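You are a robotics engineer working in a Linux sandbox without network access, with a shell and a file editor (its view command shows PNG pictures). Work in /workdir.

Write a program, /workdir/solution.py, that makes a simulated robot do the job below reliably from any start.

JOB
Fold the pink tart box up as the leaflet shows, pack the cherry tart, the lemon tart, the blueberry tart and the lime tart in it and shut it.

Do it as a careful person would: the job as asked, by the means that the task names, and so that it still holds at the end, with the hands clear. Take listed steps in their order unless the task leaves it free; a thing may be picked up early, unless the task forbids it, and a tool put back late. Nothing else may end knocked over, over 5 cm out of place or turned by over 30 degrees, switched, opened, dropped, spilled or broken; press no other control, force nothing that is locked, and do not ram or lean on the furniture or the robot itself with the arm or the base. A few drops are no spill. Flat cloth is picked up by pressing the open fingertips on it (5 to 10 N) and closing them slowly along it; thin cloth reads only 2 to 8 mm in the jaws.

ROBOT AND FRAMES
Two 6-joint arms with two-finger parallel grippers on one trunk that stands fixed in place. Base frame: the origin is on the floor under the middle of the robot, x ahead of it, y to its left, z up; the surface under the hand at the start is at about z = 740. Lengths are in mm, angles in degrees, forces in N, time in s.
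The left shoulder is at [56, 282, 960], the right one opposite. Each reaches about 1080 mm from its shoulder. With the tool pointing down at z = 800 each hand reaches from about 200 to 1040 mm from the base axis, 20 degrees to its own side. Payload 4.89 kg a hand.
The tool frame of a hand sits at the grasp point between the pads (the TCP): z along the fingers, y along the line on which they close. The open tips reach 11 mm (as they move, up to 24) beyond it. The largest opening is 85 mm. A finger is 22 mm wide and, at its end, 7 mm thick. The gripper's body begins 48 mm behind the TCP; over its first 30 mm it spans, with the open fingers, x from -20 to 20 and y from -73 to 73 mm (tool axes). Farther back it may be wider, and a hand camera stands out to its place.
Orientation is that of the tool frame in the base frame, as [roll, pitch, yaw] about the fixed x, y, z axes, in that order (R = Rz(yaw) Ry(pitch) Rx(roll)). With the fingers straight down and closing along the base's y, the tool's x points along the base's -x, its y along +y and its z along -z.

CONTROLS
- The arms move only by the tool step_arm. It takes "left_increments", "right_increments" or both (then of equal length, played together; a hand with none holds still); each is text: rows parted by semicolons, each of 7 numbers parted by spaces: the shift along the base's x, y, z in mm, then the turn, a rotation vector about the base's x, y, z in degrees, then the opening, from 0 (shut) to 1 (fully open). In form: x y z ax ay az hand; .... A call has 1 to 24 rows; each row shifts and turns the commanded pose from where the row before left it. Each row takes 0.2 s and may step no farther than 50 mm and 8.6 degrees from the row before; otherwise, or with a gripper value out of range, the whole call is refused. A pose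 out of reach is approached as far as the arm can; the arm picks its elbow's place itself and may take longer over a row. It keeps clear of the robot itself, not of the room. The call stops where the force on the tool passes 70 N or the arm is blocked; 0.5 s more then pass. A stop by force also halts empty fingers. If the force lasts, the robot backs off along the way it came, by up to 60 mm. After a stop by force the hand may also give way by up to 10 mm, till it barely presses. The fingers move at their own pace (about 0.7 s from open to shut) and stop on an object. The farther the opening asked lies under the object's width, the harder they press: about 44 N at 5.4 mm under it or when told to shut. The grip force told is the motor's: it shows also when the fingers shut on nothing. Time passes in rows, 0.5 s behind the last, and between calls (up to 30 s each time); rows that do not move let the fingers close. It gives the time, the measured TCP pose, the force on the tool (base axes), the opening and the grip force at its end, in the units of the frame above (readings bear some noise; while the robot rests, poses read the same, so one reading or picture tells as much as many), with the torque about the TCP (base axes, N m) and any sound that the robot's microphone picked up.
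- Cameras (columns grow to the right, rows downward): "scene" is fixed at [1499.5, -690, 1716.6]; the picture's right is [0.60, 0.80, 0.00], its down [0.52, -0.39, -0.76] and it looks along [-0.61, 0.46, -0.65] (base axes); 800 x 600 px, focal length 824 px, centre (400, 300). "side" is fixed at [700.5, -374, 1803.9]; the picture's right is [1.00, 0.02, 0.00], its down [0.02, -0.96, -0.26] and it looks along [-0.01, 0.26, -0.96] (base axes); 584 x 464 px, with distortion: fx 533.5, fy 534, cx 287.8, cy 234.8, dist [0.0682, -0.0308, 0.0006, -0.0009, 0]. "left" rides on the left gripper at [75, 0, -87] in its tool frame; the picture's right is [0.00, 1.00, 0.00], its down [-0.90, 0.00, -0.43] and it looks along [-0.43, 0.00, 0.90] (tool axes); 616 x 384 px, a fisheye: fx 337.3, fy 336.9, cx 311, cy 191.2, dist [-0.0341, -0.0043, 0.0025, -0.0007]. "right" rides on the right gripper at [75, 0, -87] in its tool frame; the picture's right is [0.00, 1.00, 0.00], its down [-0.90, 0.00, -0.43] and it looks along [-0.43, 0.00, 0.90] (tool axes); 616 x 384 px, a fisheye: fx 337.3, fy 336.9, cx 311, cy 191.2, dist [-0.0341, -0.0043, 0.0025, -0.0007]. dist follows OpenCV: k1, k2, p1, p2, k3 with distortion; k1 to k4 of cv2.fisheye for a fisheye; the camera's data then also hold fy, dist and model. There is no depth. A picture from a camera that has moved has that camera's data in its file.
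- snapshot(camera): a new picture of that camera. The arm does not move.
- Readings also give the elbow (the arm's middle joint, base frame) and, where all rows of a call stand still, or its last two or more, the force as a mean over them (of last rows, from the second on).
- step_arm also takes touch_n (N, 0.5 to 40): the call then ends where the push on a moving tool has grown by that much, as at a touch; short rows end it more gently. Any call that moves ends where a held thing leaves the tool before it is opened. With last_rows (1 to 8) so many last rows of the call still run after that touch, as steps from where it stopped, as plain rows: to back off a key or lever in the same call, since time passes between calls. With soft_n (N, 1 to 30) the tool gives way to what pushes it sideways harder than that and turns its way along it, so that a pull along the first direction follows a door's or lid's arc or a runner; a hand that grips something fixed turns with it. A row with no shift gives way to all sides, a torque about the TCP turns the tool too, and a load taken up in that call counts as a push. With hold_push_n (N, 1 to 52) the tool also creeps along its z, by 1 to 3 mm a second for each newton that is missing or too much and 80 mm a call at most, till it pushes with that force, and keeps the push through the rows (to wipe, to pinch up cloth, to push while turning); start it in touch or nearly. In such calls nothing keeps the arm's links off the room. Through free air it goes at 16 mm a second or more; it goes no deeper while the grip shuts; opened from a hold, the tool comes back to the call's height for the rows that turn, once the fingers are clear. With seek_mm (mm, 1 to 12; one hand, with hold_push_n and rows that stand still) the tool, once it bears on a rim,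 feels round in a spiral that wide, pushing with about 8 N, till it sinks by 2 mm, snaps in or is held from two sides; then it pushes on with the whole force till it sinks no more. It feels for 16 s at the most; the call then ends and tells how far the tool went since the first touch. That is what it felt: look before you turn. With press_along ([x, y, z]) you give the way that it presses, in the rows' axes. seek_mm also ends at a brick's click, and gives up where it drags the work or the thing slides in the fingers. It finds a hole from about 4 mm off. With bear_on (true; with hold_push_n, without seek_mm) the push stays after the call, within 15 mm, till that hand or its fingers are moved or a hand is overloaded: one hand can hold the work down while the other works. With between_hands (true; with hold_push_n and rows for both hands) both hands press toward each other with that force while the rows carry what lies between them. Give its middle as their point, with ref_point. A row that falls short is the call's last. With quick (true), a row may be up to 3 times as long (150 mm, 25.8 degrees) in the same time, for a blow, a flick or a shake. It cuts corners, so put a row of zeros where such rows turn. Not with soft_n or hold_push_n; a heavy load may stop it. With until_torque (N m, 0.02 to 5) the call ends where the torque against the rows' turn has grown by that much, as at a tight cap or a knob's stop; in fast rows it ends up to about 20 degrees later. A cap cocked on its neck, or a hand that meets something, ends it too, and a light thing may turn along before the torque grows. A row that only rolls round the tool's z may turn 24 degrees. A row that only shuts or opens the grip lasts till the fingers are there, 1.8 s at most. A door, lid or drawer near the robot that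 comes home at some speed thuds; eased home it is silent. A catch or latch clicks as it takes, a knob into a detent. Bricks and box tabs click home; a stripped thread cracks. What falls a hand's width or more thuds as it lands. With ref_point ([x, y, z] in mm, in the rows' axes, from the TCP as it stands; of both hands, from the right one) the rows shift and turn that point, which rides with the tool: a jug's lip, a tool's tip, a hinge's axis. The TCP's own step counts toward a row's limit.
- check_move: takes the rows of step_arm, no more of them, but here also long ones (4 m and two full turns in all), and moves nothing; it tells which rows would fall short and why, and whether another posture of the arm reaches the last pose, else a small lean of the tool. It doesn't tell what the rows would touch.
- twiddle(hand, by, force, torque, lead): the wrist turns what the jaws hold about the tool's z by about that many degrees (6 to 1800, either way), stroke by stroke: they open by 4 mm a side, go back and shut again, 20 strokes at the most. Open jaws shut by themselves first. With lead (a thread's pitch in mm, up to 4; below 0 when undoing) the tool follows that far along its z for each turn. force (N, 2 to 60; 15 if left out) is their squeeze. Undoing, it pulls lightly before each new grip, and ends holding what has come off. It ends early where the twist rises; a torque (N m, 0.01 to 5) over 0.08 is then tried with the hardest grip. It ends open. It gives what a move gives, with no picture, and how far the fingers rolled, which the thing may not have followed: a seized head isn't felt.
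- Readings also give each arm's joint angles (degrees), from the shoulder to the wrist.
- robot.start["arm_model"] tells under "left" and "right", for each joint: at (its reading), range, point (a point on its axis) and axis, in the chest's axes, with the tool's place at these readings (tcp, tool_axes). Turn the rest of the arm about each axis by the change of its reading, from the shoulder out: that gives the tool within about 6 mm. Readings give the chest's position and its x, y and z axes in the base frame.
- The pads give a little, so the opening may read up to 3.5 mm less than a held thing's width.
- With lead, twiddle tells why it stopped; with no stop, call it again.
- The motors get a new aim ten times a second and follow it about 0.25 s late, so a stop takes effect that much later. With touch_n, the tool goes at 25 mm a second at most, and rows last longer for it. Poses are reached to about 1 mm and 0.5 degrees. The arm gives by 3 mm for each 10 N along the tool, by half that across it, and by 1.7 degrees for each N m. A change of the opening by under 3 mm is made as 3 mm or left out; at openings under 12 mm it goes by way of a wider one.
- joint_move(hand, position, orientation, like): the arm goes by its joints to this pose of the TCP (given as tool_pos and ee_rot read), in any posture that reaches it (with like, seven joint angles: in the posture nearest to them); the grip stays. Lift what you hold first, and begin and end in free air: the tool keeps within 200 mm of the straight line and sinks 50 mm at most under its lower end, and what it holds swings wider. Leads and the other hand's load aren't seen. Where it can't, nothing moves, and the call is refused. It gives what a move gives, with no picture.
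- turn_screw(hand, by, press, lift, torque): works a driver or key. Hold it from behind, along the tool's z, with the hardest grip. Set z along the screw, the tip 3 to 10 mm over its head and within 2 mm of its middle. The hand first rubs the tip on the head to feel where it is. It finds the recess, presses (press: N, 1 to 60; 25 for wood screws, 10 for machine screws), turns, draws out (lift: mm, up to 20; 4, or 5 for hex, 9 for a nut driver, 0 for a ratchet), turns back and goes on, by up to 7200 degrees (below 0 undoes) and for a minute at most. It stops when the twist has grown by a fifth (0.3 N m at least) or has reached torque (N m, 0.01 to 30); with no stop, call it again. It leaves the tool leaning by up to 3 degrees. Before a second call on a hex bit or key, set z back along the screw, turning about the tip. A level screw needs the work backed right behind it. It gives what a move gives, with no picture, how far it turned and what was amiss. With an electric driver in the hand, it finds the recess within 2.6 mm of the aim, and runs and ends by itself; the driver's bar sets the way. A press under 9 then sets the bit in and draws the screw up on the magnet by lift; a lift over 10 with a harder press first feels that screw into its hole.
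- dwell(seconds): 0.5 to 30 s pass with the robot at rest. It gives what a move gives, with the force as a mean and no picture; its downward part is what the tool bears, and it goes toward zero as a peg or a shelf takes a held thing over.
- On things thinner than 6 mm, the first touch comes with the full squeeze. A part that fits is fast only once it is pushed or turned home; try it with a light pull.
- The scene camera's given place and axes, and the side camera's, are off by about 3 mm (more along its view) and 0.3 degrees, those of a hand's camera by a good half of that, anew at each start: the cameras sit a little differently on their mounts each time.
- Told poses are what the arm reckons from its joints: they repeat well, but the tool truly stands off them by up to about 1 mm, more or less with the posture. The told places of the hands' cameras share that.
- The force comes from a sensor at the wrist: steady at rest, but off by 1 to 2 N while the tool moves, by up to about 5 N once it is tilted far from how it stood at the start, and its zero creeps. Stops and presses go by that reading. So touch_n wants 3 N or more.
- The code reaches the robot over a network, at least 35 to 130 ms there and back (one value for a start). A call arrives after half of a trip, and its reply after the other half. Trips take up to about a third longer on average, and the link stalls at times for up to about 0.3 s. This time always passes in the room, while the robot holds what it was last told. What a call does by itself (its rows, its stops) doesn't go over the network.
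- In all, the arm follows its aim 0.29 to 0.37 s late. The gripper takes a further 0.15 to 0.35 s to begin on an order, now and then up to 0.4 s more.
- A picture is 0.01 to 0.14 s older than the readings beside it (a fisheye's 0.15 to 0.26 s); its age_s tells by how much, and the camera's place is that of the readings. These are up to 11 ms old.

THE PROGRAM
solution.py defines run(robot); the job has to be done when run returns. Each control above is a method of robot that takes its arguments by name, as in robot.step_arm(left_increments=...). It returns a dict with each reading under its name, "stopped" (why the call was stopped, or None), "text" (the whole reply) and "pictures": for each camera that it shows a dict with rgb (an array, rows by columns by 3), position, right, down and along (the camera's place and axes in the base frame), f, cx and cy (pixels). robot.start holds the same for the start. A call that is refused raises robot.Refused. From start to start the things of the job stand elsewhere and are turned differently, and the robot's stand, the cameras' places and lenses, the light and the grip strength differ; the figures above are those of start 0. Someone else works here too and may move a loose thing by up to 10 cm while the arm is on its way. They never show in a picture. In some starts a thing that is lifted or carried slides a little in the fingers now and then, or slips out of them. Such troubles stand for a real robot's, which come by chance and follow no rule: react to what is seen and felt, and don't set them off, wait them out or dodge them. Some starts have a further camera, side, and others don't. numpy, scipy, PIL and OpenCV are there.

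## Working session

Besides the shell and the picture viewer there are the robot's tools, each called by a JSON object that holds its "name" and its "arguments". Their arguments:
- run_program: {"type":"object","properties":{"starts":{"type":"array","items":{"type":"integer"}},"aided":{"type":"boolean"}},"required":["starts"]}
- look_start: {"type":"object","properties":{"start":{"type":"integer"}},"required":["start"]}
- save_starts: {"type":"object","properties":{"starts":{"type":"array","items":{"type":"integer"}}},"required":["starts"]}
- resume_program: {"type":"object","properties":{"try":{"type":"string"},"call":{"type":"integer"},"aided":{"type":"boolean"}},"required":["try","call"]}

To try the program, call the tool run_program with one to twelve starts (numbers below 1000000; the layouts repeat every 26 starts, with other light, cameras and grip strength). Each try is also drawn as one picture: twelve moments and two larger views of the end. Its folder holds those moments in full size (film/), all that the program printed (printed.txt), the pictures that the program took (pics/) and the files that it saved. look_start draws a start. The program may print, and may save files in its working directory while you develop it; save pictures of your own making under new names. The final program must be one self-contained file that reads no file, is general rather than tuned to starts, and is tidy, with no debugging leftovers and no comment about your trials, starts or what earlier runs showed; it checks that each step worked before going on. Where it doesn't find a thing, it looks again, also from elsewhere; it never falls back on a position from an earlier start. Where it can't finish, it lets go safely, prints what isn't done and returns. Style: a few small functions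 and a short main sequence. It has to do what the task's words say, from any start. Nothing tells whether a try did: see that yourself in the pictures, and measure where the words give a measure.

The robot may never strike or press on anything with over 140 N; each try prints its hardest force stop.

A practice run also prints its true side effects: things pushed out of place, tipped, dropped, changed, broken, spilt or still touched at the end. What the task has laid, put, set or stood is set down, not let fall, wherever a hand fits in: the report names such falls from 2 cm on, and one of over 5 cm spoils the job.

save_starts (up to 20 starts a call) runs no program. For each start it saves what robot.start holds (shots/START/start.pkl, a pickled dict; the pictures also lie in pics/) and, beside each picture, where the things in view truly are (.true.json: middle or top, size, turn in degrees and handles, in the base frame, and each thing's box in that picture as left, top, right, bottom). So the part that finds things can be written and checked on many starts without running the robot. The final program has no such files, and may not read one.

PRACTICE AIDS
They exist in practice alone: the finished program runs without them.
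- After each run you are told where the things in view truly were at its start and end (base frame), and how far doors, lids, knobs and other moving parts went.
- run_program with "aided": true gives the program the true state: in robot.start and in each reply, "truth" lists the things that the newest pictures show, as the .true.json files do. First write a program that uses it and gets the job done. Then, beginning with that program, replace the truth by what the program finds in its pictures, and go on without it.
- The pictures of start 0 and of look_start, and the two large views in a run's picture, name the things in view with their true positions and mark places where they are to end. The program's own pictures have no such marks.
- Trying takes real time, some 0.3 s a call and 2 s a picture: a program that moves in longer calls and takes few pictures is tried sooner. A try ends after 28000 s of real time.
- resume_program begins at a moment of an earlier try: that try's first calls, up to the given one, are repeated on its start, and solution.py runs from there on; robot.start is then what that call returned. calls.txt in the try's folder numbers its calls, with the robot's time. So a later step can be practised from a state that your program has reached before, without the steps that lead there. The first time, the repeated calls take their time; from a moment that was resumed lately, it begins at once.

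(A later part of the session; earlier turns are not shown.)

```bash
cd /workdir && cat src/h_fold.py src/i_main.py
```

```text
# ---------------------------------------------------------------- folding

FINGER = 11  # half a finger's width


def bear_on(rig, side, pose, force=45):
    rig.approach(side, pose)
    rig.holder, rig.holding_force, rig.presses = side, force, 0
    rig.press()


def spread(side, u, v=40):
    """Wide open fingertips just over the card."""
    return beside(side, u, v * side, -1, 10, opening=85)


def ready_box(rig):
    """Find the box. If it or the leaflet has been moved, bring it to where both hands get at it."""
    seen = fit_leaflet(rig, locate_box(rig))
    if seen is not None and apart(seen, rig.leaflet) > 40:
        locate_leaflet(rig)
        rig.work_pose = plan_work_pose(rig.table, rig.leaflet)
    if rig.stops:
        stage_tarts(rig)
    elif apart(rig.box, rig.work_pose) > 25:
        rig.stops = [rig.work_pose]
        attempt(rig, haul)
        rig.stops = []


def hold(rig, side, pose):
    """Hold the box down with one hand, while the other stands by."""
    ready_box(rig)
    pose = plan_hold(rig, side, pose)
    standby = above(-side, placed(rig.frame, beside(-side, pose[0], -140 * side, 0)), LOW + 40)
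    for hand in (RIGHT, LEFT):
        if hand == side:
            bear_on(rig, hand, pose)
        else:
            rig.travel(hand, standby)
    check_unmoved(rig, -side)
    rig.move(-side, [standby - aim(0, 0, 40)])


def feel_edge(rig, side, at, length):
    """Set shut fingers on the table by a panel's free edge, and correct the box's place if that edge is felt.
    at(r, z) is the aim with the fingers' side r from the crease. Gives the height at which they catch the edge."""
    out, seen = (at(1, 0) - at(0, 0))[:3], rig.box
    rig.approach(side, at(length + 10, 7), 0)
    idle = rig.force(side)
    overhang = -to_local(rig.table, placed(rig.frame, at(length - FINGER, 0))[:3])[:2].min()
    floor = rig.tip(side)[2] + 0.2 if rig.work(side, [at(length + 10, -8)], 1.5, touch_n=3) else -2 * (overhang > 8)
    rig.take_measured_aim(side)
    if floor > 2.3:
        raise Failed("the fingers came down on the card")
    for _ in range(3):
        rig.work(side, [at(length + gap, floor + 0.3) for gap in (10, 3)] + [at(length - 4, floor)] * 3, 4)
        gap = (to_local(rig.frame, rig.tip(side)) - at(length - 0.5, 0)[:3]) @ out
        rig.box = to_world(rig.frame, gap * out + vec(0, 0, rig.box[2]))
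        P('edge', round(gap, 1), 'floor', round(floor, 1), 'over', round(overhang))
        if (rig.force(side) - idle) @ out > 3:
            return floor
    rig.box = seen
    return floor


def pry(rig, side, at, length, floor, bite, angle):
    """Slide along the table against a panel's edge, and draw that up by friction."""
    radius, angles = length - bite, [*np.linspace(0, angle, 2 + angle // 5), angle, angle]
    rig.work(side, [at(r, floor - 1) for r in (length + 5, length + 4, length, radius, radius)]
             + [at(radius * cos(a), floor + radius * sin(a)) for a in angles], 8)


def crease(rig, side, name, angle, yaw):
    """Bend a flat panel to an angle. It springs back to about half of that."""
    _, hinge, out, corners = PANELS[name]
    length = ((corners - vec(*hinge)) @ out).max()
    at = lambda r, z: aim(*hinge + vec(*out) * (r + FINGER), z, yaw)
    floor = feel_edge(rig, side, at, length)
    z = max(floor, -0.5) + CARD / 2
    for bite in (7.5, 9, 10.5):
        pry(rig, side, at, length, floor, bite, 42)
        held = rig.force(side)
        rig.work(side, [at(length + gap, z + up) for gap, up in ((9, 26), (9, 7), (9, 0), (5, 0), (2, 0))], 8)
        idle = rig.force(side)
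        if (held - idle)[:2] @ out > 5:
            break
        P('!! pry slipped', name, bite)
    rig.work(side, [at((length - 1) * cos(a) + 1.5 * sin(a), z + (length - 1) * (sin(a) - sin(14)))
                    for a in np.linspace(14, 90, 12)])
    if (rig.force(side) - idle)[:2] @ out < 1:
        raise Failed(f"the fingers slid off the {name}")
    r = 0.77 * length
    over = [at(r * cos(a) + 1.5 * sin(a), z + r * sin(a) - 1.5 * cos(a)) for a in np.arange(angle, 90, -11)]
    rig.work(side, over[::-1] + over[:1] * 2)
    rig.work(side, [pose + aim(0, 0, 1.5) for pose in over[::2]] + [at(30, r), at(38, 60), at(38, LOW)], 12)


def fold_side(rig, side):
    name = f"{HAND[side if rig.frame[2] == rig.box[2] else -side]} side"
    if name not in rig.folds:
        hold(rig, -side, spread(-side, 0))
        crease(rig, side, f"{HAND[side]} side", 152, -90 * side)
        confirm(rig, {name: 74})


def haul(rig):
    """Take the blank by its raised side and slide it to where it is folded."""
    wall = LEFT if "left side" in rig.folds else RIGHT
    locate_box(rig)
    stage_tarts(rig)
    while rig.stops:
        paths = placed(slide(rig.box, rig.stops[0]), [[aim(0, wall * SIDE_V, 22, yaw)] for yaw in (0, 180)])
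        path = best(paths, [arm_room(RIGHT, paths, rig.leaflet).min(1)], 100, 0, "to slide the blank")
        rig.travel(RIGHT, path[0] + aim(*to_world(rig.box * vec(0, 0, 1), [0, 6 * wall, 0]), opening=45))
        rig.set_jaws(RIGHT, 0)
        rig.wait()
        if rig.read(RIGHT, "gripper_width") < 1:
            raise Failed("the side wall is not in the jaws")
        rig.move(RIGHT, path, 12)
        rig.set_jaws(RIGHT, 45)
        rig.box = rig.stops[0]
        locate_box(rig)
        if apart(rig.box, rig.stops[0]) > 15:
            raise Failed("the blank has slid astray")
        rig.stops.pop(0)


def bend_ear(rig, side, end, first, last, wall):
    """Sweep the front (end -1) or back ear of a side wall inward, from one angle to another."""
    up, inward, lengthwise = vec(0, side * cos(wall), sin(wall)), vec(0, -side * sin(wall), cos(wall)), vec(end, 0, 0)

    def at(angle, height=26):
        along, behind = cos(angle) * lengthwise + sin(angle) * inward, sin(angle) * lengthwise - cos(angle) * inward
        finger = CARD / 2 + FINGER * abs(cos(angle)) + 7 * abs(sin(angle))
        return beside(side, *vec(end * EAR_U, side * SIDE_V, CARD / 2) + height * up + 38 * along + finger * behind, 5)

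    rig.approach(side, at(first) + aim(0, 12 * side, 0))
    rig.work(side, [at(a) for a in np.linspace(first, last, 18)])
    rig.work(side, [at(a) for a in np.linspace(last, 60, 6)] + [at(60, LOW)])


def stand_up(rig, side):
    """Lever a side wall upright by pressing on its back ear. Its front ear then springs against the front wall."""
    at = lambda v, z: aim(95, v * side, z, -158, (8, 7 - 7 * side))
    rig.approach(LEFT, at(62, 68))
    rig.work(LEFT, [at(61, 59), at(53, 54)] + [at(45, 47.5)] * 4, 3)
    rig.work(LEFT, [at(52, 66)], 4)
    rig.rise(LEFT)


def fold_ears(rig, side):
    hold(rig, -side, spread(-side, 0))
    for end in (1, -1):
        bend_ear(rig, side, end, -35, 158, 85)
    rig.approach(side, beside(side, 0, 125 * side, 40))  # the ears have drawn the wall outward
    rig.work(side, [beside(side, 0, v * side, 40) for v in (92, 92, 92, 92, 110)], 8)
    confirm(rig, {f"{HAND[side]} {end} ear": 76 for end in ("front", "back")}, -side)


def raise_front(rig):
    """Pry the inner wall's edge up, get under it and push the front wall upright."""
    length = 55.5
    at = lambda r, z: aim(FRONT_U - WALL - r - FINGER, 0, z)
    rig.approach(RIGHT, aim(-150, -50, 30))
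    floor = feel_edge(rig, RIGHT, at, length)
    for bite, angle in ((5, 10), (3.5, 78)):
        pry(rig, RIGHT, at, length, floor, bite, angle)
        rig.work(RIGHT, [at(length * cos(a) + 6, floor + length * sin(a)) for a in np.linspace(angle, 0, 4)[:-1]]
                 + [at(length + 7, floor + z) for z in (3, 0.3)], 8)
    idle = rig.force(RIGHT)
    way = lambda angle: vec(-cos(angle), 0, sin(angle))
    under = lambda point, lean: beside(RIGHT, *point + 5.5 * way(-lean), 0, -lean)
    hinge = vec(FRONT_U, 0, CARD / 2)
    card = lambda wall, bend, r: hinge + WALL * way(wall) + r * way(wall + bend) + 2 * way(wall + bend - 90)
    rig.work(RIGHT, [at(length + 10, 8), under(vec(-200, 0, 20), 0), under(vec(-178, 0, 10), 30)], 12)
    rig.work(RIGHT, [under(card(0, bend, 55) - 27 * way(60), 30) for bend in (40, 50, 60)], 6)
    rig.work(RIGHT, [under(card(wall, 60, 28), 30 - wall / 3) for wall in np.linspace(10, 91, 9)], 8)
    rig.work(RIGHT, [beside(RIGHT, -72, 0, 61, 0, -8)] * 3, 4)
    if (rig.force(RIGHT) - idle)[2] < 2.5:
        raise Failed("the front wall is not under the fingers")


def roll_front(rig):
    """Roll the inner wall over the ears and down to the floor."""
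    roll = [(-69, 57, 0), (-66, 52, 0), (-64, 47, 0), (-63, 42, 0), (-62, 36, 3), (-62, 31, 6), (-63, 27, 9),
            (-63, 22, 12), (-61, 15, 15), (-59, 8, 18)]
    for part in (roll[:4], roll[4:]):
        rig.work(RIGHT, [beside(RIGHT, u, 0, z, lean / 2, lean) for u, z, lean in part for _ in range(2)], 4)
        if rig.force(RIGHT)[2] > 28:
            raise Failed("an ear props the inner wall up")


def push_foot(rig):
    """Push the inner wall's foot toward the slots till it goes no farther. Gives the fingers' place."""
    at, foot = lambda u: beside(RIGHT, u, 0, 9, 9, 18), -58
    for limit in (33, 35, 38, 41):
        rig.work(RIGHT, [at(foot + 1)] * 3, 4)
        for u in foot - np.arange(10, 40, 3):
            rig.work(RIGHT, [at(u)] * 2, 4)
            if rig.force(RIGHT)[0] > limit:
                break
        last, foot = foot, to_local(rig.box, rig.tip(RIGHT))[0]
        if last - 3 < foot < -62 or foot < -95:
            break
    return foot


def lock_front(rig):
    """Bring the inner wall's tabs to their slots and press them home, till both have clicked."""
    rig.clicks = 0
    for _ in range(3):
        foot = push_foot(rig)
        rig.work(RIGHT, [beside(RIGHT, foot + 16, 0, 18, 6, 12), beside(RIGHT, foot + 13, 0, 75, 10),
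                         beside(RIGHT, foot - 12.5, 0, 70)], 15)
        rig.work(RIGHT, [beside(RIGHT, foot - 12.5, 0, 40)] * 3, 3)
        rig.rise(RIGHT)
        if rig.clicks >= 2:
            return
        rig.approach(RIGHT, beside(RIGHT, -52, 0, 20, 9, 12))
    raise Failed("the tabs did not click")


def fold_front(rig):
    backing = beside(LEFT, 66, -3, 12, 19, 13)
    hold(rig, LEFT, backing)
    raise_front(rig)
    for side in (LEFT, RIGHT):
        stand_up(rig, side)
    bear_on(rig, LEFT, backing, 50)
    roll_front(rig)
    lock_front(rig)
    rig.folds.update({f"{hand} {part}": 90 for hand in HAND.values() for part in ("side", "front ear")})
    rig.folds.update({"front": 90, "inner wall": 180})


def fold_wing(rig, side):
    """Crease a wing, and the back ear once more, hard enough that both stay square."""
    hold(rig, -side, spread(-side, 202))
    crease(rig, side, f"{HAND[side]} wing", 188, -90 * side)
    bend_ear(rig, side, 1, 50, 176, 89)
    rig.folds[f"{HAND[side]} back ear"] = 90
    confirm(rig, {f"{HAND[side]} wing": 92})


def fold_flap(rig):
    """Crease the flap only lightly: its spring holds the lid shut."""
    hold(rig, LEFT, spread(LEFT, 190, 25))
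    crease(rig, RIGHT, "flap", 97, 180)
    rig.approach(RIGHT, beside(RIGHT, 250, -140, LOW))
    confirm(rig, {"flap": 50})


def on_lid(back, lid, along, off, v=0):
    """The point that lies along the lid from its crease and off its inner face, for these two angles."""
    slope = back + lid
    return vec(BACK_U + WALL * cos(back) + along * cos(slope) - off * sin(slope), v,
               CARD / 2 + WALL * sin(back) + along * sin(slope) + off * cos(slope))


def raise_back(rig):
    """Crease the back wall by lifting the lid by a wing."""
    at = lambda angle, off=16, opening=0: aim(*on_lid(angle, 0, 85, off, -76), 0, (25 - angle, 0), opening)
    hold(rig, LEFT, beside(LEFT, -20, 25, 12, 10))
    rig.approach(RIGHT, at(0, opening=30))
    rig.work(RIGHT, [at(0)] * 6 + [at(a) for a in range(5, 91, 5)])
    rig.work(RIGHT, [at(a) for a in range(90, 49, -8)] + [at(50, opening=30)] * 5 + [at(50, 80, 30)])
    confirm(rig, {"back": 28})


def lies_at(rig, u, v):
    """Whether a tart is seen at about this place in the box."""
    (view,), near = locate_box(rig), vec(1.1 * u, 1.1 * v, CARD) + grid(*[range(-12, 13, 2)] * 2, [0])
    P('packed', likeness(view, to_world(rig.box, near)).max())
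    return likeness(view, to_world(rig.box, near)).max() > FAINT - 0.15


def pack(rig, name, u, v):
    if not lies_at(rig, u, v):
        ready_box(rig)
        grip = hover_over(rig, RIGHT, name)
        place = to_world(rig.box, [u, v, CARD])
        goals = tart_aims(place, rig.box[2] + bearing(vec(u, v)) + vec(0, 180), grip[1]) - aim(0, 0, 0, opening=10)
        carry(rig, RIGHT, name, grip, goals[abs(wrap(goals[:, 5] - swing(RIGHT, goals))).argmin()])
        if not lies_at(rig, u, v):
            raise Failed(f"the {name} tart is not in its place")
    del rig.tarts[name]
    rig.packed.append(to_world(rig.box, [u, v, 0]))


def shut(rig):
    """Sweep the lid over with the right hand, while the left backs the box and then tucks the flap in."""
    behind = lambda angle, gap=0: aim(*on_lid(angle, 0, LID, 0) + vec(FINGER + 1.5 + gap, 0, -26))
    before = lambda u, z, lean: aim(u - FINGER * cos(lean), 0, z, 0, (-lean, max(lean - 20, 0)))
    standby = aim(-110, 110, LOW)

    def on_top(angle, along, up=0):
        k = np.clip((angle - 35) / 30, 0, 1)
        return aim(*on_lid(90, angle, along, -CARD / 2) + vec(8 - 5 * k, 0, up - 2 * k), 90 * k, (0, -10 * k))

    if "lid" not in rig.folds:
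        ready_box(rig)
    rig.approach(RIGHT, behind(12, 35), 190)
    rig.work(RIGHT, [behind(12, 10)])
    rig.approach(LEFT, standby)
    if "lid" not in rig.folds:
        check_unmoved(rig, LEFT)
    rig.folds.update(back=90, lid=90, flap=90)
    rig.work(LEFT, [before(-100, 80, 30), before(-100, 35, 30), before(-95, 35, 30), before(-91, 35, 30)], 20)
    rig.work(RIGHT, [behind(a) for a in range(14, 90, 5)])
    rig.work(RIGHT, [on_top(a, np.interp(a, (30, 45, 65), (136, 100, 45))) for a in range(4, 70, 5)])
    rig.work(LEFT, [before(-125, 40, 30), before(-125, 60, 8)])
    rig.work(LEFT, [before(-73, 60, 8)] * 3, 4)
    rig.work(RIGHT, [on_top(76, 45)] * 3, 2)
    rig.work(LEFT, [before(-73, 57, 25)] * 2, 2)
    rig.work(RIGHT, [on_top(88, 45)] * 3, 2)
    rig.work(LEFT, [before(-110, 64, 25), standby], 20)
    rig.work(RIGHT, [on_top(88, 45, 25), on_top(88, 140, 20)])
    rig.work(RIGHT, [on_top(90, 140, -10)], 3, touch_n=5)
    check_shut(rig)


# ---------------------------------------------------------------- the job

PLACES = {"cherry": (-31, -33), "lemon": (35, -33), "blueberry": (35, 33), "lime": (-31, 33)}
STEPS = [(survey,), (stage_tarts,), (fold_side, RIGHT), (haul,), (true_up,), (stage_tarts,),
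         (fold_side, RIGHT), (fold_side, LEFT), (fold_ears, LEFT), (fold_ears, RIGHT), (fold_front,),
         (fold_wing, RIGHT), (fold_wing, LEFT), (fold_flap,), (raise_back,),
         *[(pack, name, *place) for name, place in PLACES.items()], (shut,)]


def let_go(rig, side):
    opening = rig.aims[side][6]
    if side != rig.holder and rig.read(side, "gripper_width") > 1 and opening < 60:
        rig.set_jaws(side, max(opening + 14, 40))
    rig.rise(side)


def attempt(rig, step, *arguments):
    """Do a step, beginning it anew when it fails. Tells whether it is done."""
    for _ in range(4):
        try:
            step(rig, *arguments)
            return True
        except (Failed, rig.robot.Refused) as why:
            print(f"{step.__name__}: {why}")
            for retreat, side in ((let_go, -(rig.holder or RIGHT)), (let_go, rig.holder or RIGHT), (Rig.park, LEFT)):
                with contextlib.suppress(Failed, rig.robot.Refused):
                    retreat(rig, side)
    return False


def run(robot):
    rig, steps = Rig(robot), list(STEPS)
    while steps and attempt(rig, *steps[0]):
        steps.pop(0)
    attempt(rig, Rig.park, LEFT, RIGHT)
    if steps:
        print("Not done:", ", ".join(step.__name__ for step, *_ in steps))
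```

```bash
cd /workdir && cat exp_nudge.py; cat B; cat devlib.py | head -120; cat dry.py; cat ed.py
```

```text
def run(robot):
    d=Dev(robot); d.n=69; s=-1; h='right'; v=-3; z=0
    d.show=('fw','wt','iw','rs','ls','rfe','lfe')
    d.snap('right')
    d.go('press',right=[([-68,v,62],RT(s,0,-8),0)]*3,step=4)
    d.free('left'); 
    R=RT(1); d.go(left=[([60,125,100],R,0),([60,125,40],R,0)]); d.go('nl',left=[([60,92,40],R,0)]*3,step=6); d.go('',left=[([60,110,42],R,0),([60,110,100],R,0)])
    R=RT(1,25); d.go(left=[([60,-125,90],R,0),([60,-125,40],R,0)]); d.go('nr',left=[([60,-98,40],R,0)]*3,step=6); d.go('',left=[([60,-115,42],R,0),([60,-115,100],R,0)])
    d.hold('left',35,45,RT(1,10),w=30)
    for u,zz,l in ((-66,57,0),(-63,52,0),(-61,47,0),(-60,42,0),(-59,36,3),(-59,31,6),(-61,27,9),(-63,24,12),(-66,22,12),(-69,21,12),(-72,20,12),(-75,20,12),(-78,20,12)):
        if d.go('roll',right=[([u,v,zz],RT(s,0,l),0)]*3,step=4) or d.r['right_contact_force'][2]>40: break
    d.go('rel',right=[([-55,v,25],RT(s,0,5),0),([-55,-40,120],RT(s),0)]); d.snap(h); d.snap('scene'); d.dwell()
#!/bin/bash
cd /workdir; cat src/*.py harness.py $1 > solution.py; python3 -m py_compile solution.py
import numpy as np, pickle, json
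from scipy.spatial.transform import Rotation as Rot
A=lambda *a: np.array(a,float)
sin=lambda a: np.sin(np.radians(a)); cos=lambda a: np.cos(np.radians(a))
def pose(r,h): return np.array(r[h+'_tool_pos'],float), Rot.from_euler('xyz',r[h+'_ee_rot'],degrees=True)
def frame(z,x):
    z=np.array(z,float); z/=np.linalg.norm(z); x=np.array(x,float); x-=z*(x@z); x/=np.linalg.norm(x)
    return Rot.from_matrix(np.c_[x,np.cross(z,x),z])
def tipz(w): return 11+np.sqrt(57.5**2-(w/2-5.7)**2)-44
class Dev:
    def __init__(s,robot):
        s.robot=robot; s.r=robot.start; s.log=open('log.txt','w'); s.pics=[]; s.n=0
        s.cmd={h:[*pose(s.r,h),min(85,s.r[h+'_gripper_width'])] for h in('left','right')}
        s.T={}; s.upd(s.r); s.setbox()
    def P(s,*a): print(*a,file=s.log,flush=True)
    def upd(s,r):
        s.fresh=set()
        for t in r.get('truth',[]):
            n=t['name'].replace('pink tart box','').strip() or 'box'; s.T[n]=t; s.fresh.add(n)
    def setbox(s):
        b=s.T['box']; s.o=A(b['centre'][0],b['centre'][1],740); s.B=Rot.from_euler('z',b['yaw']+90,degrees=True)
    def W(s,tip,R,w):
        R=s.B*R; return s.o+s.B.apply(tip)-R.apply([0,0,tipz(w)]),R,w
    def tip(s,h):
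        p,R=pose(s.r,h); return s.B.inv().apply(p+R.apply([0,0,tipz(s.r[h+'_gripper_width'])])-s.o)
    def rows(s,h,wps,step):
        out=[]
        for p,R,w in wps:
            p0,R0,w0=s.cmd[h]
            d=p-p0; a=(R*R0.inv()).as_rotvec(degrees=True)
            n=int(max(1,np.ceil(np.linalg.norm(d)/step),np.ceil(np.linalg.norm(a)/8)))
            for i in range(n): out.append([*(d/n),*(a/n),(w0+(w-w0)*(i+1)/n)/85])
            s.cmd[h]=[p,R,w]
        return out
    def go(s,tag='',step=35,world=False,left=None,right=None,**k):
        rs={h:s.rows(h,[(np.array(x[0],float),x[1],x[2]) if world else s.W(*x) for x in w],step) for h,w in(('left',left),('right',right)) if w}
        n=max(map(len,rs.values()))
        for h in rs: rs[h]+=[[0]*6+[rs[h][-1][6]]]*(n-len(rs[h]))
        for i in range(0,n,24):
            s.r=s.robot.step_arm(**{h+'_increments':';'.join(' '.join('%.4f'%v for v in r) for r in rs[h][i:i+24]) for h in rs},**k); s.n+=1
            if 'out of reach' in s.r['text'] or 'blocked' in s.r['text']:
                s.report('REACH '+tag,rs); raise SystemError('reach')
            if s.r['stopped']:
                for h in rs: s.cmd[h][:2]=pose(s.r,h)
                break
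        s.upd(s.r); s.report(tag,rs)
        return s.r['stopped']
    def dwell(s,t=0.5,tag='dwell',hs=('left','right')):
        s.r=s.robot.dwell(seconds=t); s.n+=1; s.upd(s.r); s.report(tag,hs)
    def report(s,tag,hs):
        for l in s.r['text'].split('\n'):
            if l.startswith(('stops so','hardest')) and l not in s.seen: s.seen.add(l); s.P(s.n,l)
        if not tag and not s.r['stopped']: return
        ab=lambda n:''.join(x[0] for x in n.split())
        f=lambda v,k=0:' '.join('%.*f'%(k,x) for x in v)
        b=s.T['box']
        s.P(s.n,tag,*[f"{h[0]}[{f(s.tip(h),1)}] w{s.r[h+'_gripper_width']:.0f}/{s.r[h+'_finger_force']:.0f} F[{f(s.B.inv().apply(s.r[h+'_contact_force']))}]" for h in hs],
            '|',f(s.B.inv().apply(A(*b['centre'])-s.o)),'%d %d'%(b['yaw'],b['tilt']),' '.join(f"{ab(n)}={t['now']:.0f}" for n,t in sorted(s.T.items()) if 'now' in t and n in s.fresh and abs(t['now'])>1.5 and (not s.show or ab(n) in s.show)),
            *[l[:200] for l in s.r['text'].split('\n') if not l.startswith(('t:','left_','right_','chest','left joints','right joints','stops so','hardest')) and ('as was asked' not in l or 'click' in l)],*[(k,s.r[k]) for k in s.r if 'sound' in k or 'hear' in k])
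    show=(); seen=set()
    def hold(s,h,u,v,R,w=85,n=45,z=3):
        s.go(**{h:[([u,v,z+85],R,w),([u,v,z+25],R,w),([u,v,z+9],R,w)]})
        b=s.B.inv().apply(A(60,420 if h=='left' else -420,0)-s.cmd[h][0]*[1,1,0]); b*=0.1*n/np.linalg.norm(b); b[1]=0
        s.go('hold',**{h:[(A(u,v,z+9)+b*k,R,w) for k in (0,0,0,.25,.5,.75,1,1,1)]},hold_push_n=n,bear_on=True,press_along=[0,0,-1]); s.setbox()
    def free(s,h,dz=100):
        w=s.cmd[h][2]/85
        s.r=s.robot.step_arm(**{h+'_increments':';'.join(['0 0 %f 0 0 0 %f'%(z,w) for z in [6,6,8]+[(dz-20)/4]*4+[0]*3])}); s.n+=1
        s.cmd[h][:2]=pose(s.r,h); s.upd(s.r)
    def snap(s,c):
        r=s.robot.snapshot(camera=c); s.n+=1; s.pics.append(r['pictures'][c]); s.upd(r); pickle.dump(s.pics,open('pics.pkl','wb'))
def pad(pt,R,w,toward):
    """tip-centre waypoint that puts the inner tip edge of the finger lying toward `toward` at pt"""
    y=R.apply([0,1,0]); y=y*np.sign(y@np.array(toward,float))
    return (np.array(pt,float)-y*w/2,R,w)
"""offline dry run: ideal robot, truth instead of vision; reports the least margins per step"""
import pickle,sys,glob,traceback
from multiprocessing import Pool
TR={}; P=lambda *a,**k:0
exec(''.join(open(f).read() for f in sorted(glob.glob('src/*.py'))))
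SRC=''.join(open(f).read() for f in sorted(glob.glob('src/*.py'))).split('\n')
L=pickle.load(open('layouts.pkl','rb'))
class R: Refused=KeyError; start={}
class Dry(Rig):
    def take_measured_aim(s,side): pass
    def tip(s,side): return s.aims[side][:3].copy()
    def wait(s,*a): pass
    def look(s,*c): return [0]
    def read(s,side,w): return max(s.aims[side][6],3) if w=='gripper_width' else 1
    def press(s): pass
    def force(s,side):
        f=sys._getframe(1); s.clicks=2
        if 'idle =' in SRC[f.f_lineno-1]: return vec(0,0,0)
        if f.f_code.co_name=='push_foot': return vec(50,0,0)
        return vec(*f.f_locals['out'][:2],0)*9 if 'out' in f.f_locals else vec(0,0,10)
    def move(s,side,aims,step=35,**o):
        path=[s.aims[side]]
        for g in unwound(side,aims):
            c=g-path[-1]; path+=list(np.linspace(path[-1],g,2+int(max(norm(c[:3])/30,norm(c[3:6])/7)))[1:])
        path=np.array(path); s.aims[side]=path[-1]; fn=[f.name for f in traceback.extract_stack() if f.name not in('move','work','approach')][-2:]
        c,r,sp=arm_shape(side,path); cur=[f.f_locals['name'] for f,_ in traceback.walk_stack(sys._getframe()) if f.f_code.co_name in('put_aside','pack')]; ob=s.obstacles(cur[0]) if cur else np.concatenate([t+TART_RINGS[4] for t in s.tarts.values()]+[np.zeros((1,3))-999])
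        for k,m in (('reach',np.min(sp)),('leaf',(board_gap(s.leaflet,c)-r).min()),('arms',arms_apart(*(path,s.aims[-side][None])[::side]).min()),('obst',(KDTree(ob).query(c)[0]-r).min())):
            key=(s.step,k)
            if m<s.M.get(key,(99,))[0]: s.M[key]=(m,HAND[side][0],fn[-1] if fn[-1] not in('travel','rise') else '/'.join(fn))
        return False
def go(n):
    tb,b,l,T=L[n]; g=globals(); rig=Dry(R); rig.M={}; out=[]
    rig.table,rig.box,rig.leaflet,rig.tarts=tb,b.copy(),l,dict(T)
    try: rig.work_pose=plan_work_pose(tb,l)
    except Failed as e: return n,[e],{}
    rig.stops=plan_hauls(tb,b,rig.work_pose)
    g['fit_box']=lambda rig,v:rig.box.copy(); g['update_tarts']=lambda rig,*a:set(rig.tarts); g['fit']=lambda *a:(rig.leaflet,1); g['contrast']=lambda *a:[1]; g['likeness']=lambda *a:np.ones((1,1))
    def conf(rig,f,s=RIGHT): overview(rig,s); rig.folds.update(f)
    def fe(rig,side,at,length): rig.approach(side,at(length+10,0),0); return 0
    def sq(rig,side,w): rig.aims[side][6]=w
    seq=itertools.cycle([False,True]); g['squeeze']=sq; g['lies_at']=lambda rig,u,v:(overview(rig),next(seq))[1]
    g['confirm']=conf; g['check_shut']=overview; g['feel_edge']=fe
    for st,*a in STEPS[1:]:
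        rig.step=st.__name__+''.join(str(x)[:3] for x in a[:1]); rig.cur=a[0] if a else None; rig.tartstep=rig.cur in PLACES
        try:
            if st is true_up: overview(rig,LEFT)
            else: st(rig,*a)
        except Failed as e:
            out.append(f'FAIL {rig.step} {e}')
            break
    return n,out,rig.M
if __name__=='__main__':
    lim=dict(reach=1,leaf=3,arms=float(sys.argv[1]),obst=0); agg={}
    for n,out,M in Pool(2).map(go,eval(sys.argv[2]) if len(sys.argv)>2 else range(26),1):
        if out: print(n,*out)
        for (st,k),(m,h,fn) in M.items():
            if m<lim[k] and fn!='move_leaflet': agg.setdefault((k,st,h,fn),[]).append((round(m),n))
    for k,v in sorted(agg.items()): print(*k,len(v),*['%d:%d'%x[::-1] for x in sorted(v)[:7]])
def sub(f,a,b):
    import glob
    f=glob.glob('/workdir/src/%s*.py'%f)[0]; s=open(f).read(); assert a in s,(f,a); open(f,'w').write(s.replace(a,b))
def func(f,name,new):
    """replace a top-level function"""
    import glob,re
    f=glob.glob('/workdir/src/%s*.py'%f)[0]; s=open(f).read(); i=s.index('def %s('%name); m=re.search(r'\n\n\n\S|\n*\Z',s[i:])
    open(f,'w').write(s[:i]+new.strip('\n')+s[i+m.start():])
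```

View /workdir/ends_085.png

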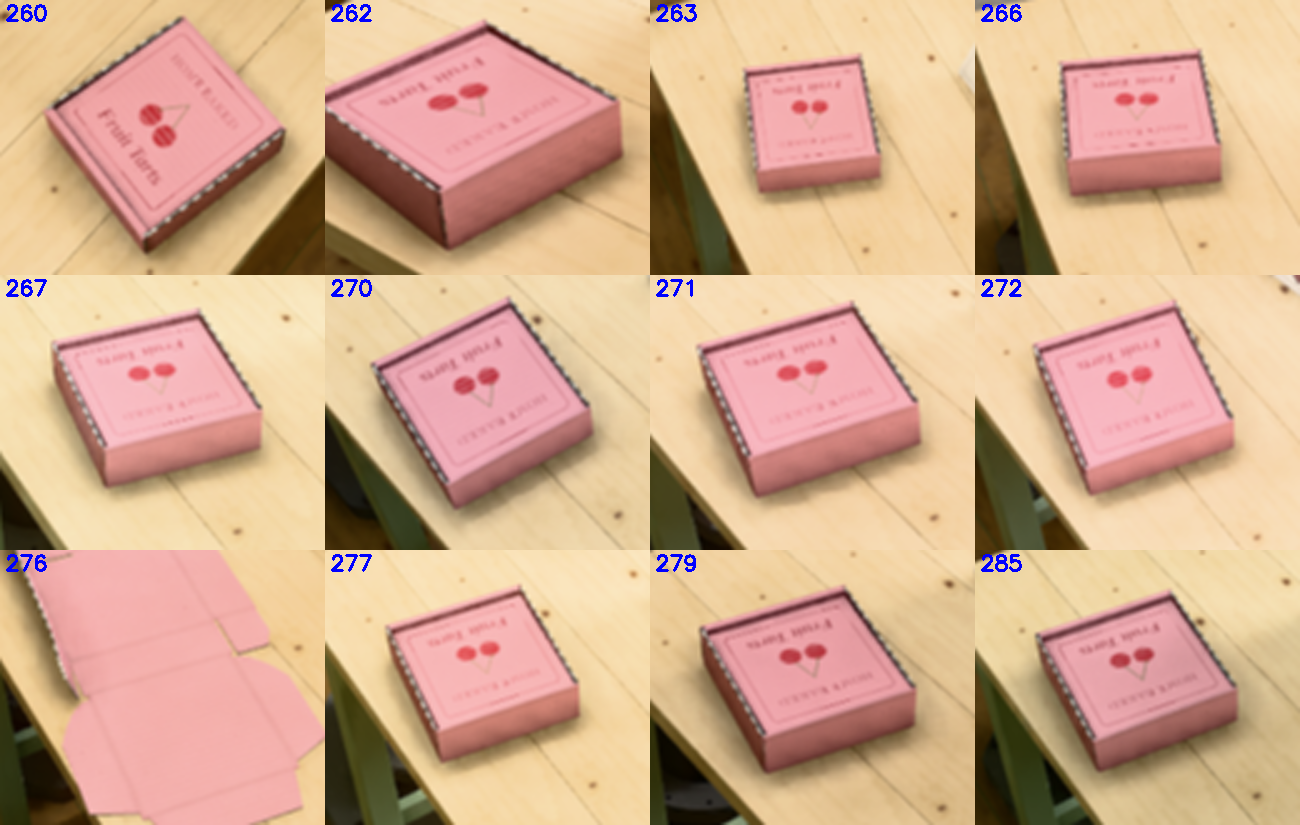

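```bash
cd /workdir && cat harness.py; diff <(cat src/*.py | grep -v "^ *P('") final_v2.py; ls runs | tail -12; tail -40 solution.py | cut -c1-220
```

```text
# ======== dev harness
import pickle as _pk, sys as _sys, traceback as _tb
WORLD=np.zeros(3); _LOG=open('log.txt','w'); TR={}; FRESH=set(); PICS=[]; _seen=set(); VERB=[1]; HF=[]
def _s(x):
    if isinstance(x,dict): return ' '.join(k[:3]+':'+_s(v) for k,v in x.items())
    if isinstance(x,(tuple,list)) or isinstance(x,np.ndarray) and x.ndim: return '('+' '.join(map(_s,x))+')'
    return '%.4g'%round(float(x),2) if isinstance(x,(float,np.floating,np.ndarray)) else str(x)
def P(*a,**k): print(*map(_s,a),**k,file=_LOG,flush=True)
_f=lambda v,k=0:' '.join('%.*f'%(k,x) for x in v)
_ab=lambda n:''.join(x[0] for x in n.split())
def tbox(): b=TR['box']; return vec(*b['centre'][:2],b['yaw']+90)
def ttart(n): return vec(*TR[n+' tart']['centre'][:2],0)
class Spy:
    n=0; rig=None
    def __init__(s,robot): s.r=robot; s.start=robot.start; s.Refused=robot.Refused; s.upd(s.start)
    def upd(s,r):
        FRESH.clear()
        for t in r.get('truth',[]):
            n=t['name'].replace('pink tart box','').strip() or 'box'; TR[n]=t; FRESH.add(n)
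    def __getattr__(s,name):
        def call(**k):
            r=getattr(s.r,name)(**k); Spy.n+=1; s.upd(r)
            st=[f for f in _tb.extract_stack()[:-1] if f.name not in('move','work','<listcomp>','<lambda>')]
            if name=='snapshot': PICS.append((Spy.n,k['camera'],st[-2].name,r['pictures'][k['camera']],dict(TR)))
            if name=='step_arm':
                rig=_sys._getframe(1).f_locals['self']; rig.reading=r; side=_sys._getframe(1).f_locals['side']; Spy.rig=rig
                if rig.holder==-side: HF.append(round(norm(rig.force(-side))))
                ex=[l[:160] for l in r['text'].split('\n') if not l.startswith(('t:','left_','right_','chest','left joints','right joints','stops so','hardest')) and ('as was asked' not in l) and 'touch_n' not in k]
                if r.get('heard'): ex.append(r['heard'])
                if ex and st[-1].name!='set_jaws' or VERB[0] and st[-1].name not in('rise','travel','set_jaws','carry'):
                    fr=rig.box if rig.box is not None and _sys._getframe(2).f_code.co_name=='work' else WORLD
                    o=[Spy.n,st[-1].name,f"{HAND[side][0]}[{_f(to_local(fr,rig.tip(side)),1)}] w{rig.read(side,'gripper_width'):.0f}/{rig.read(side,'finger_force'):.1f} F[{_f(to_local(fr*vec(0,0,1),rig.read(side,'contact_force')))}]"]
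                    if rig.holder==-side: o+=['H[%s|%s]'%(_f(rig.force(-side)),_f(to_local(fr,rig.tip(-side)),1))]
                    if 'box' in TR and fr is not WORLD:
                        o+=['|',_f([*to_local(fr,tbox())[:2],wrap(tbox()[2]-fr[2])]),'t%d'%TR['box']['tilt'] if TR['box']['tilt']>2 else '']
                        for n,t in sorted(TR.items()):
                            if 'now' in t and n in FRESH and abs(t['now']-_last.get(n,0))>2.5: o.append(f"{_ab(n)}={t['now']:.0f}"); _last[n]=t['now']
                    P(*o,*ex)
            return r
        return call
_last={}; STATE={}; RESUME=None; UNTIL=None; QUIET=()
_attempt=attempt; _print=print
def print(*a,**k):
    _print(*a,**k)
    if not k: P('!!',Spy.n,*a)
def attempt(rig,step,*a):
    global RESUME
    if _sys._getframe(1).f_code.co_name!='run': return _attempt(rig,step,*a)
    if RESUME: Spy.n,k0,st=_pk.loads(RESUME); rig.__dict__.update(st); RESUME=None; attempt.k0=k0
    k=attempt.k=getattr(attempt,'k',-1)+1
    if k<getattr(attempt,'k0',0): return True
    STATE[k]=_pk.dumps((Spy.n,k,{x:y for x,y in rig.__dict__.items() if x not in('robot','reading')}),2); n0=Spy.n
    if UNTIL is not None and k>=UNTIL: return True
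    VERB[0]=step.__name__ in QUIET.split() if isinstance(QUIET,str) else step.__name__ not in QUIET
    ok=_attempt(rig,step,*a)
    if Spy.n>n0: P('==',k,step.__name__,*a[:1],'from',n0,'t=%d'%rig.reading['t'],'H%d-%d'%(min(HF),max(HF)) if HF else '',*[f"{_ab(n)}={t['now']:.0f}" for n,t in sorted(TR.items()) if 'now' in t and abs(t['now']-_rest.get(n,0))>1.5])
    HF.clear(); _rest.update({n:t['now'] for n,t in TR.items() if 'now' in t})
    return ok
_rest={}
def run(robot,_main=run):
    try: (globals().get('dev') or _main)(Spy(robot))
    except Exception: P(_tb.format_exc()[-900:])
    finally: _pk.dump(PICS,open('pics.pkl','wb')); _pk.dump(STATE,open('state.pkl','wb')); P('calls',Spy.n)
108c108
<     PANELS[f"{_name} wing"] = ("lid", (202, _side * WING_V), (0, _side), vec(1, _side) * [
---
>     PANELS[f"{_name} wing"] = ("lid", (215, _side * WING_V), (0, _side), vec(1, _side) * [
140c140
< TART_RADIUS, TART_SQUEEZE = 27.5, 5.5
---
> TART_RADIUS, TART_GRIP = 27.5, 49.5
255,256c255
< NEAR, FAR, FARTHEST = 885, 1020, 1084  # how far from its shoulder a hand gets at a tart: upright, tilted, almost flat
< SHORT = 20  # how far short of its middle a tart can be gripped
---
> NEAR, FAR, FARTHEST = 885, 1020, 1086  # how far from its shoulder a hand gets at a tart: upright, tilted, almost flat
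331c330
<              (tool(0, -jaw, -12), tool(0, jaw, -12), 14), (elbow - 138 * out, elbow, 55)]
---
>              (tool(0, -jaw, -12), tool(0, jaw, -12), 14)]
382,383c381,382
<     (beside(LEFT, 202, 142, 0), beside(RIGHT, -125, -110, 26, 5)),
<     (beside(LEFT, 202, 54, 0), beside(RIGHT, 202, -142, 0)),
---
>     (beside(LEFT, 215, 142, 0), beside(RIGHT, -125, -110, 26, 5)),
>     (beside(LEFT, 215, 54, 0), beside(RIGHT, 215, -142, 0)),
465,466c464,465
<     grips = grid(range(-180, 181, 5), (0, 15, 25, 35, -45, -52))
<     aims = gripping(side, tart, grips.T)
---
>     grips = grid(range(-180, 181, 5), (0, 15, 25, 35, -45, -52, -58))
>     aims = tart_aims(tart, grips[:, 0] + bearing(tart - shoulder(side)), grips[:, 1])
472,474c471
<     """A hand's aims at tarts. One that lies a little too far is taken by its near part."""
<     way, short = bearing(spots - shoulder(side)), np.clip(distance(side, spots) - FARTHEST, 0, SHORT)
<     return tart_aims(spots - np.transpose([short * cos(way), short * sin(way), 0 * way]), grip[0] + way, grip[1])
---
>     return tart_aims(spots, grip[0] + bearing(spots - shoulder(side)), grip[1])
502c499
<     if distance(LEFT, tart) > FARTHEST + SHORT:
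---
>     if distance(LEFT, tart) > FARTHEST:
840c837
< def squeeze(rig, side, width):
---
> def squeeze(rig, side):
846,847c843,844
<             rig.set_jaws(side, np.clip(rig.aims[side][6] - 4.25, width, 58))
<             steady = steady + 1 if rig.aims[side][6] == width and 0.4 < rig.read(side, "finger_force") < 4 else 0
---
>             rig.set_jaws(side, np.clip(rig.aims[side][6] - 4.25, TART_GRIP, 58))
>             steady = steady + 1 if rig.aims[side][6] == TART_GRIP and 0.4 < rig.read(side, "finger_force") < 4 else 0
861,862c858
<     off_middle = norm((start[:3] - rig.tarts[name])[:2])
<     route[:, 6] = width = 2 * np.sqrt(TART_RADIUS ** 2 - off_middle ** 2) - TART_SQUEEZE
---
>     route[:, 6] = TART_GRIP
868c864
<         squeeze(rig, side, width)
---
>         squeeze(rig, side)
1171c1167
<     hold(rig, -side, spread(-side, 202))
---
>     hold(rig, -side, spread(-side, 210))
085_start272
085_start276
085_start277
085_start279
085_start285
086_start272
087_start106
087_start109
087_start129
087_start276
088_start106
089_start106
_last={}; STATE={}; RESUME=None; UNTIL=None; QUIET=()
_attempt=attempt; _print=print
def print(*a,**k):
    _print(*a,**k)
    if not k: P('!!',Spy.n,*a)
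def attempt(rig,step,*a):
    global RESUME
    if _sys._getframe(1).f_code.co_name!='run': return _attempt(rig,step,*a)
    if RESUME: Spy.n,k0,st=_pk.loads(RESUME); rig.__dict__.update(st); RESUME=None; attempt.k0=k0
    k=attempt.k=getattr(attempt,'k',-1)+1
    if k<getattr(attempt,'k0',0): return True
    STATE[k]=_pk.dumps((Spy.n,k,{x:y for x,y in rig.__dict__.items() if x not in('robot','reading')}),2); n0=Spy.n
    if UNTIL is not None and k>=UNTIL: return True
    VERB[0]=step.__name__ in QUIET.split() if isinstance(QUIET,str) else step.__name__ not in QUIET
    ok=_attempt(rig,step,*a)
    if Spy.n>n0: P('==',k,step.__name__,*a[:1],'from',n0,'t=%d'%rig.reading['t'],'H%d-%d'%(min(HF),max(HF)) if HF else '',*[f"{_ab(n)}={t['now']:.0f}" for n,t in sorted(TR.items()) if 'now' in t and abs(t['now']-_rest.ge
    HF.clear(); _rest.update({n:t['now'] for n,t in TR.items() if 'now' in t})
    return ok
_rest={}
def run(robot,_main=run):
    try: (globals().get('dev') or _main)(Spy(robot))
    except Exception: P(_tb.format_exc()[-900:])
    finally: _pk.dump(PICS,open('pics.pkl','wb')); _pk.dump(STATE,open('state.pkl','wb')); P('calls',Spy.n)
QUIET='all'
RESUME=b'\x80\x02KhK\x05}q\x00(X\x04\x00\x00\x00aimsq\x01}q\x02(K\x01cnumpy._core.multiarray\n_reconstruct\nq\x03cnumpy\nndarray\nq\x04K\x00\x85q\x05c_codecs\nencode\nq\x06X\x01\x00\x00\x00bq\x07X\x06\x00\x00\x00latin1q\
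def dev(robot):
    rig=Rig(robot); Spy.n,_,st=_pk.loads(RESUME); rig.__dict__.update(st); VERB[0]=1; name='blueberry'
    grip=hover_over(rig,RIGHT,name)
    def show(*k): P(*k,'tip',distance(RIGHT,rig.tip(RIGHT)),rig.tip(RIGHT)[2],rig.read(RIGHT,'contact_force'),'tart',distance(RIGHT,ttart(name)),TR[name+' tart']['centre'],TR[name+' tart']['tilt'])
    way=bearing(rig.tarts[name]-shoulder(RIGHT))
    def at(d,z,op,t=50): return aim(*(shoulder(RIGHT)[:2]+d*vec(cos(way),sin(way))),z,way+180,(-t*cos(way),-t*sin(way)),op)
    for op in (0,14):
      for z in (27,25,23):
        try:
            rig.move(RIGHT,[at(1080,40,op)]*3+[at(1087,36,op)]*2,10); show('over')
            rig.move(RIGHT,[at(1087,z,op)]*3,3); show('down',op,z)
            rig.move(RIGHT,[at(1083,z,op)]*3,2); show('  4')
            rig.move(RIGHT,[at(1057,z,op)]*3,3); rig.look('right'); show('  30')
            if distance(RIGHT,ttart(name))<1090: return
        except Failed as e: P(e)
rig/find/tarts written in src (e,f,g); lines with P(' are debug to strip
all steps in src (STEPS list in i_main). dry.py = offline margins over 26 layouts. ./R <run|-> <step> [until] builds dev solution (resume from state.pkl; Q="'all'" quiet). ed.py sub/func edit helpers
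080 (injected faults): all steps recover except mid lock_front (sprung open fw53 or half locked) -> never let go there; shut retry must skip ready_box
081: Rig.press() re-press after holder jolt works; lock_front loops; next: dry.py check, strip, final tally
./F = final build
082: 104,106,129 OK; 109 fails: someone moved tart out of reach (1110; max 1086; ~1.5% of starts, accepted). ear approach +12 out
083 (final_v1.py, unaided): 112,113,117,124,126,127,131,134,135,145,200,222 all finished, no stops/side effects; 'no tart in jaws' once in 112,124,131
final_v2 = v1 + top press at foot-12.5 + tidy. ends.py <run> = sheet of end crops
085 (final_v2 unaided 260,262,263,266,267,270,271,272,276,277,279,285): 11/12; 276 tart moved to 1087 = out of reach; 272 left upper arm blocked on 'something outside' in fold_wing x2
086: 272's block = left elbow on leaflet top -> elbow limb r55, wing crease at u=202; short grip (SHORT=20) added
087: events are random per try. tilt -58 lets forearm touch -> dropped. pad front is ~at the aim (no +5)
```

```bash
cd /workdir && cat runs/089_start106/log.txt | cut -c1-200; echo; cat runs/088_start106/log.txt | cut -c1-200 | head -30
```

```text
hover blueberry (-175 -52) 100 blu:(-0.2 -2.1) (1 -3 0)
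hover blueberry (-175 -52) 26 blu:(-1.2 -1.1) (-1 1 0)
112 dev r[1035.0 59.7 35.4] w0/35.6 F[-2 -1 1]
over tip 1087 35.44 (-1.6 -0.9 1.3) tart 1102 (1049 67 750) 0
113 dev r[1035.8 60.0 27.7] w0/35.7 F[-2 -0 4]
down 0 27 tip 1088 27.67 (-1.6 -0.4 4) tart 1102 (1049 67 749) 0
114 dev r[1031.8 58.3 27.2] w0/34.0 F[-2 0 4]
  4 tip 1083 27.17 (-1.6 0.4 3.5) tart 1100 (1047 66 754) 12
115 dev r[1008.5 47.0 26.9] w0/35.9 F[-1 -0 1]
  30 tip 1057 26.77 (-0.8 -0.2 0.9) tart 1097 (1044 65 750) 0
118 dev r[1035.5 59.0 36.1] w0/35.3 F[-2 -1 1]
over tip 1087 36.14 (-1.6 -0.6 1.1) tart 1097 (1044 65 750) 0
119 dev r[1035.7 59.2 27.1] w0/34.2 F[-3 -1 5]
down 0 25 tip 1087 27.1 (-2.6 -0.8 4.6) tart 1098 (1045 65 749) 0
120 dev r[1032.9 57.9 27.1] w0/33.6 F[0 -0 5]
  4 tip 1084 27.1 (0.2 -0.1 5.1) tart 1095 (1042 64 749) 1
121 dev r[1009.5 46.5 27.1] w0/34.5 F[0 1 4]
  30 tip 1058 27.1 (-0.1 1 4.6) tart 1069 (1019 52 750) 1
calls 123

hover blueberry (-175 -52) 100 blu:(-1.2 -2.1) (0 -3 0)
hover blueberry (-175 -52) 26 blu:(-2.2 -1.1) (-1 1 0)
112 dev r[1032.9 59.0 35.2] w72/0.1 F[-1 -1 1]
113 dev r[1031.9 59.5 9.3] w72/0.0 F[-1 -1 1]
d tart 1102 tip 1084 (16.2 92.5 0 13.3 157 78.2 170.7) (55 55 21)
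58 58 0 1102 (1049 67 750) 0
54 54 0.2 1102 (1049 67 750) 0
50 50 0.1 1102 (1049 67 750) 0
47 46.8 0 1103 (1049 68 750) 0
44 44 0.1 1104 (1049 70 750) 0
41 41.2 0.2 1106 (1051 71 750) 0
38 38 0.1 1108 (1053 72 750) 0
35 34.8 0 1110 (1054 73 750) 0
146 dev r[1023.6 54.4 9.5] w35/0.0 F[-1 -1 1]
10 34.8 0 1110 (1054 73 750) 0
149 dev r[1004.3 46.1 9.4] w35/0.1 F[-1 -0 1]
30 35.2 0.1 1110 (1054 73 750) 0
152 dev r[978.5 32.7 8.9] w35/0.0 F[-1 -0 1]
60 35.2 0 1110 (1054 73 750) 0
calls 154
```

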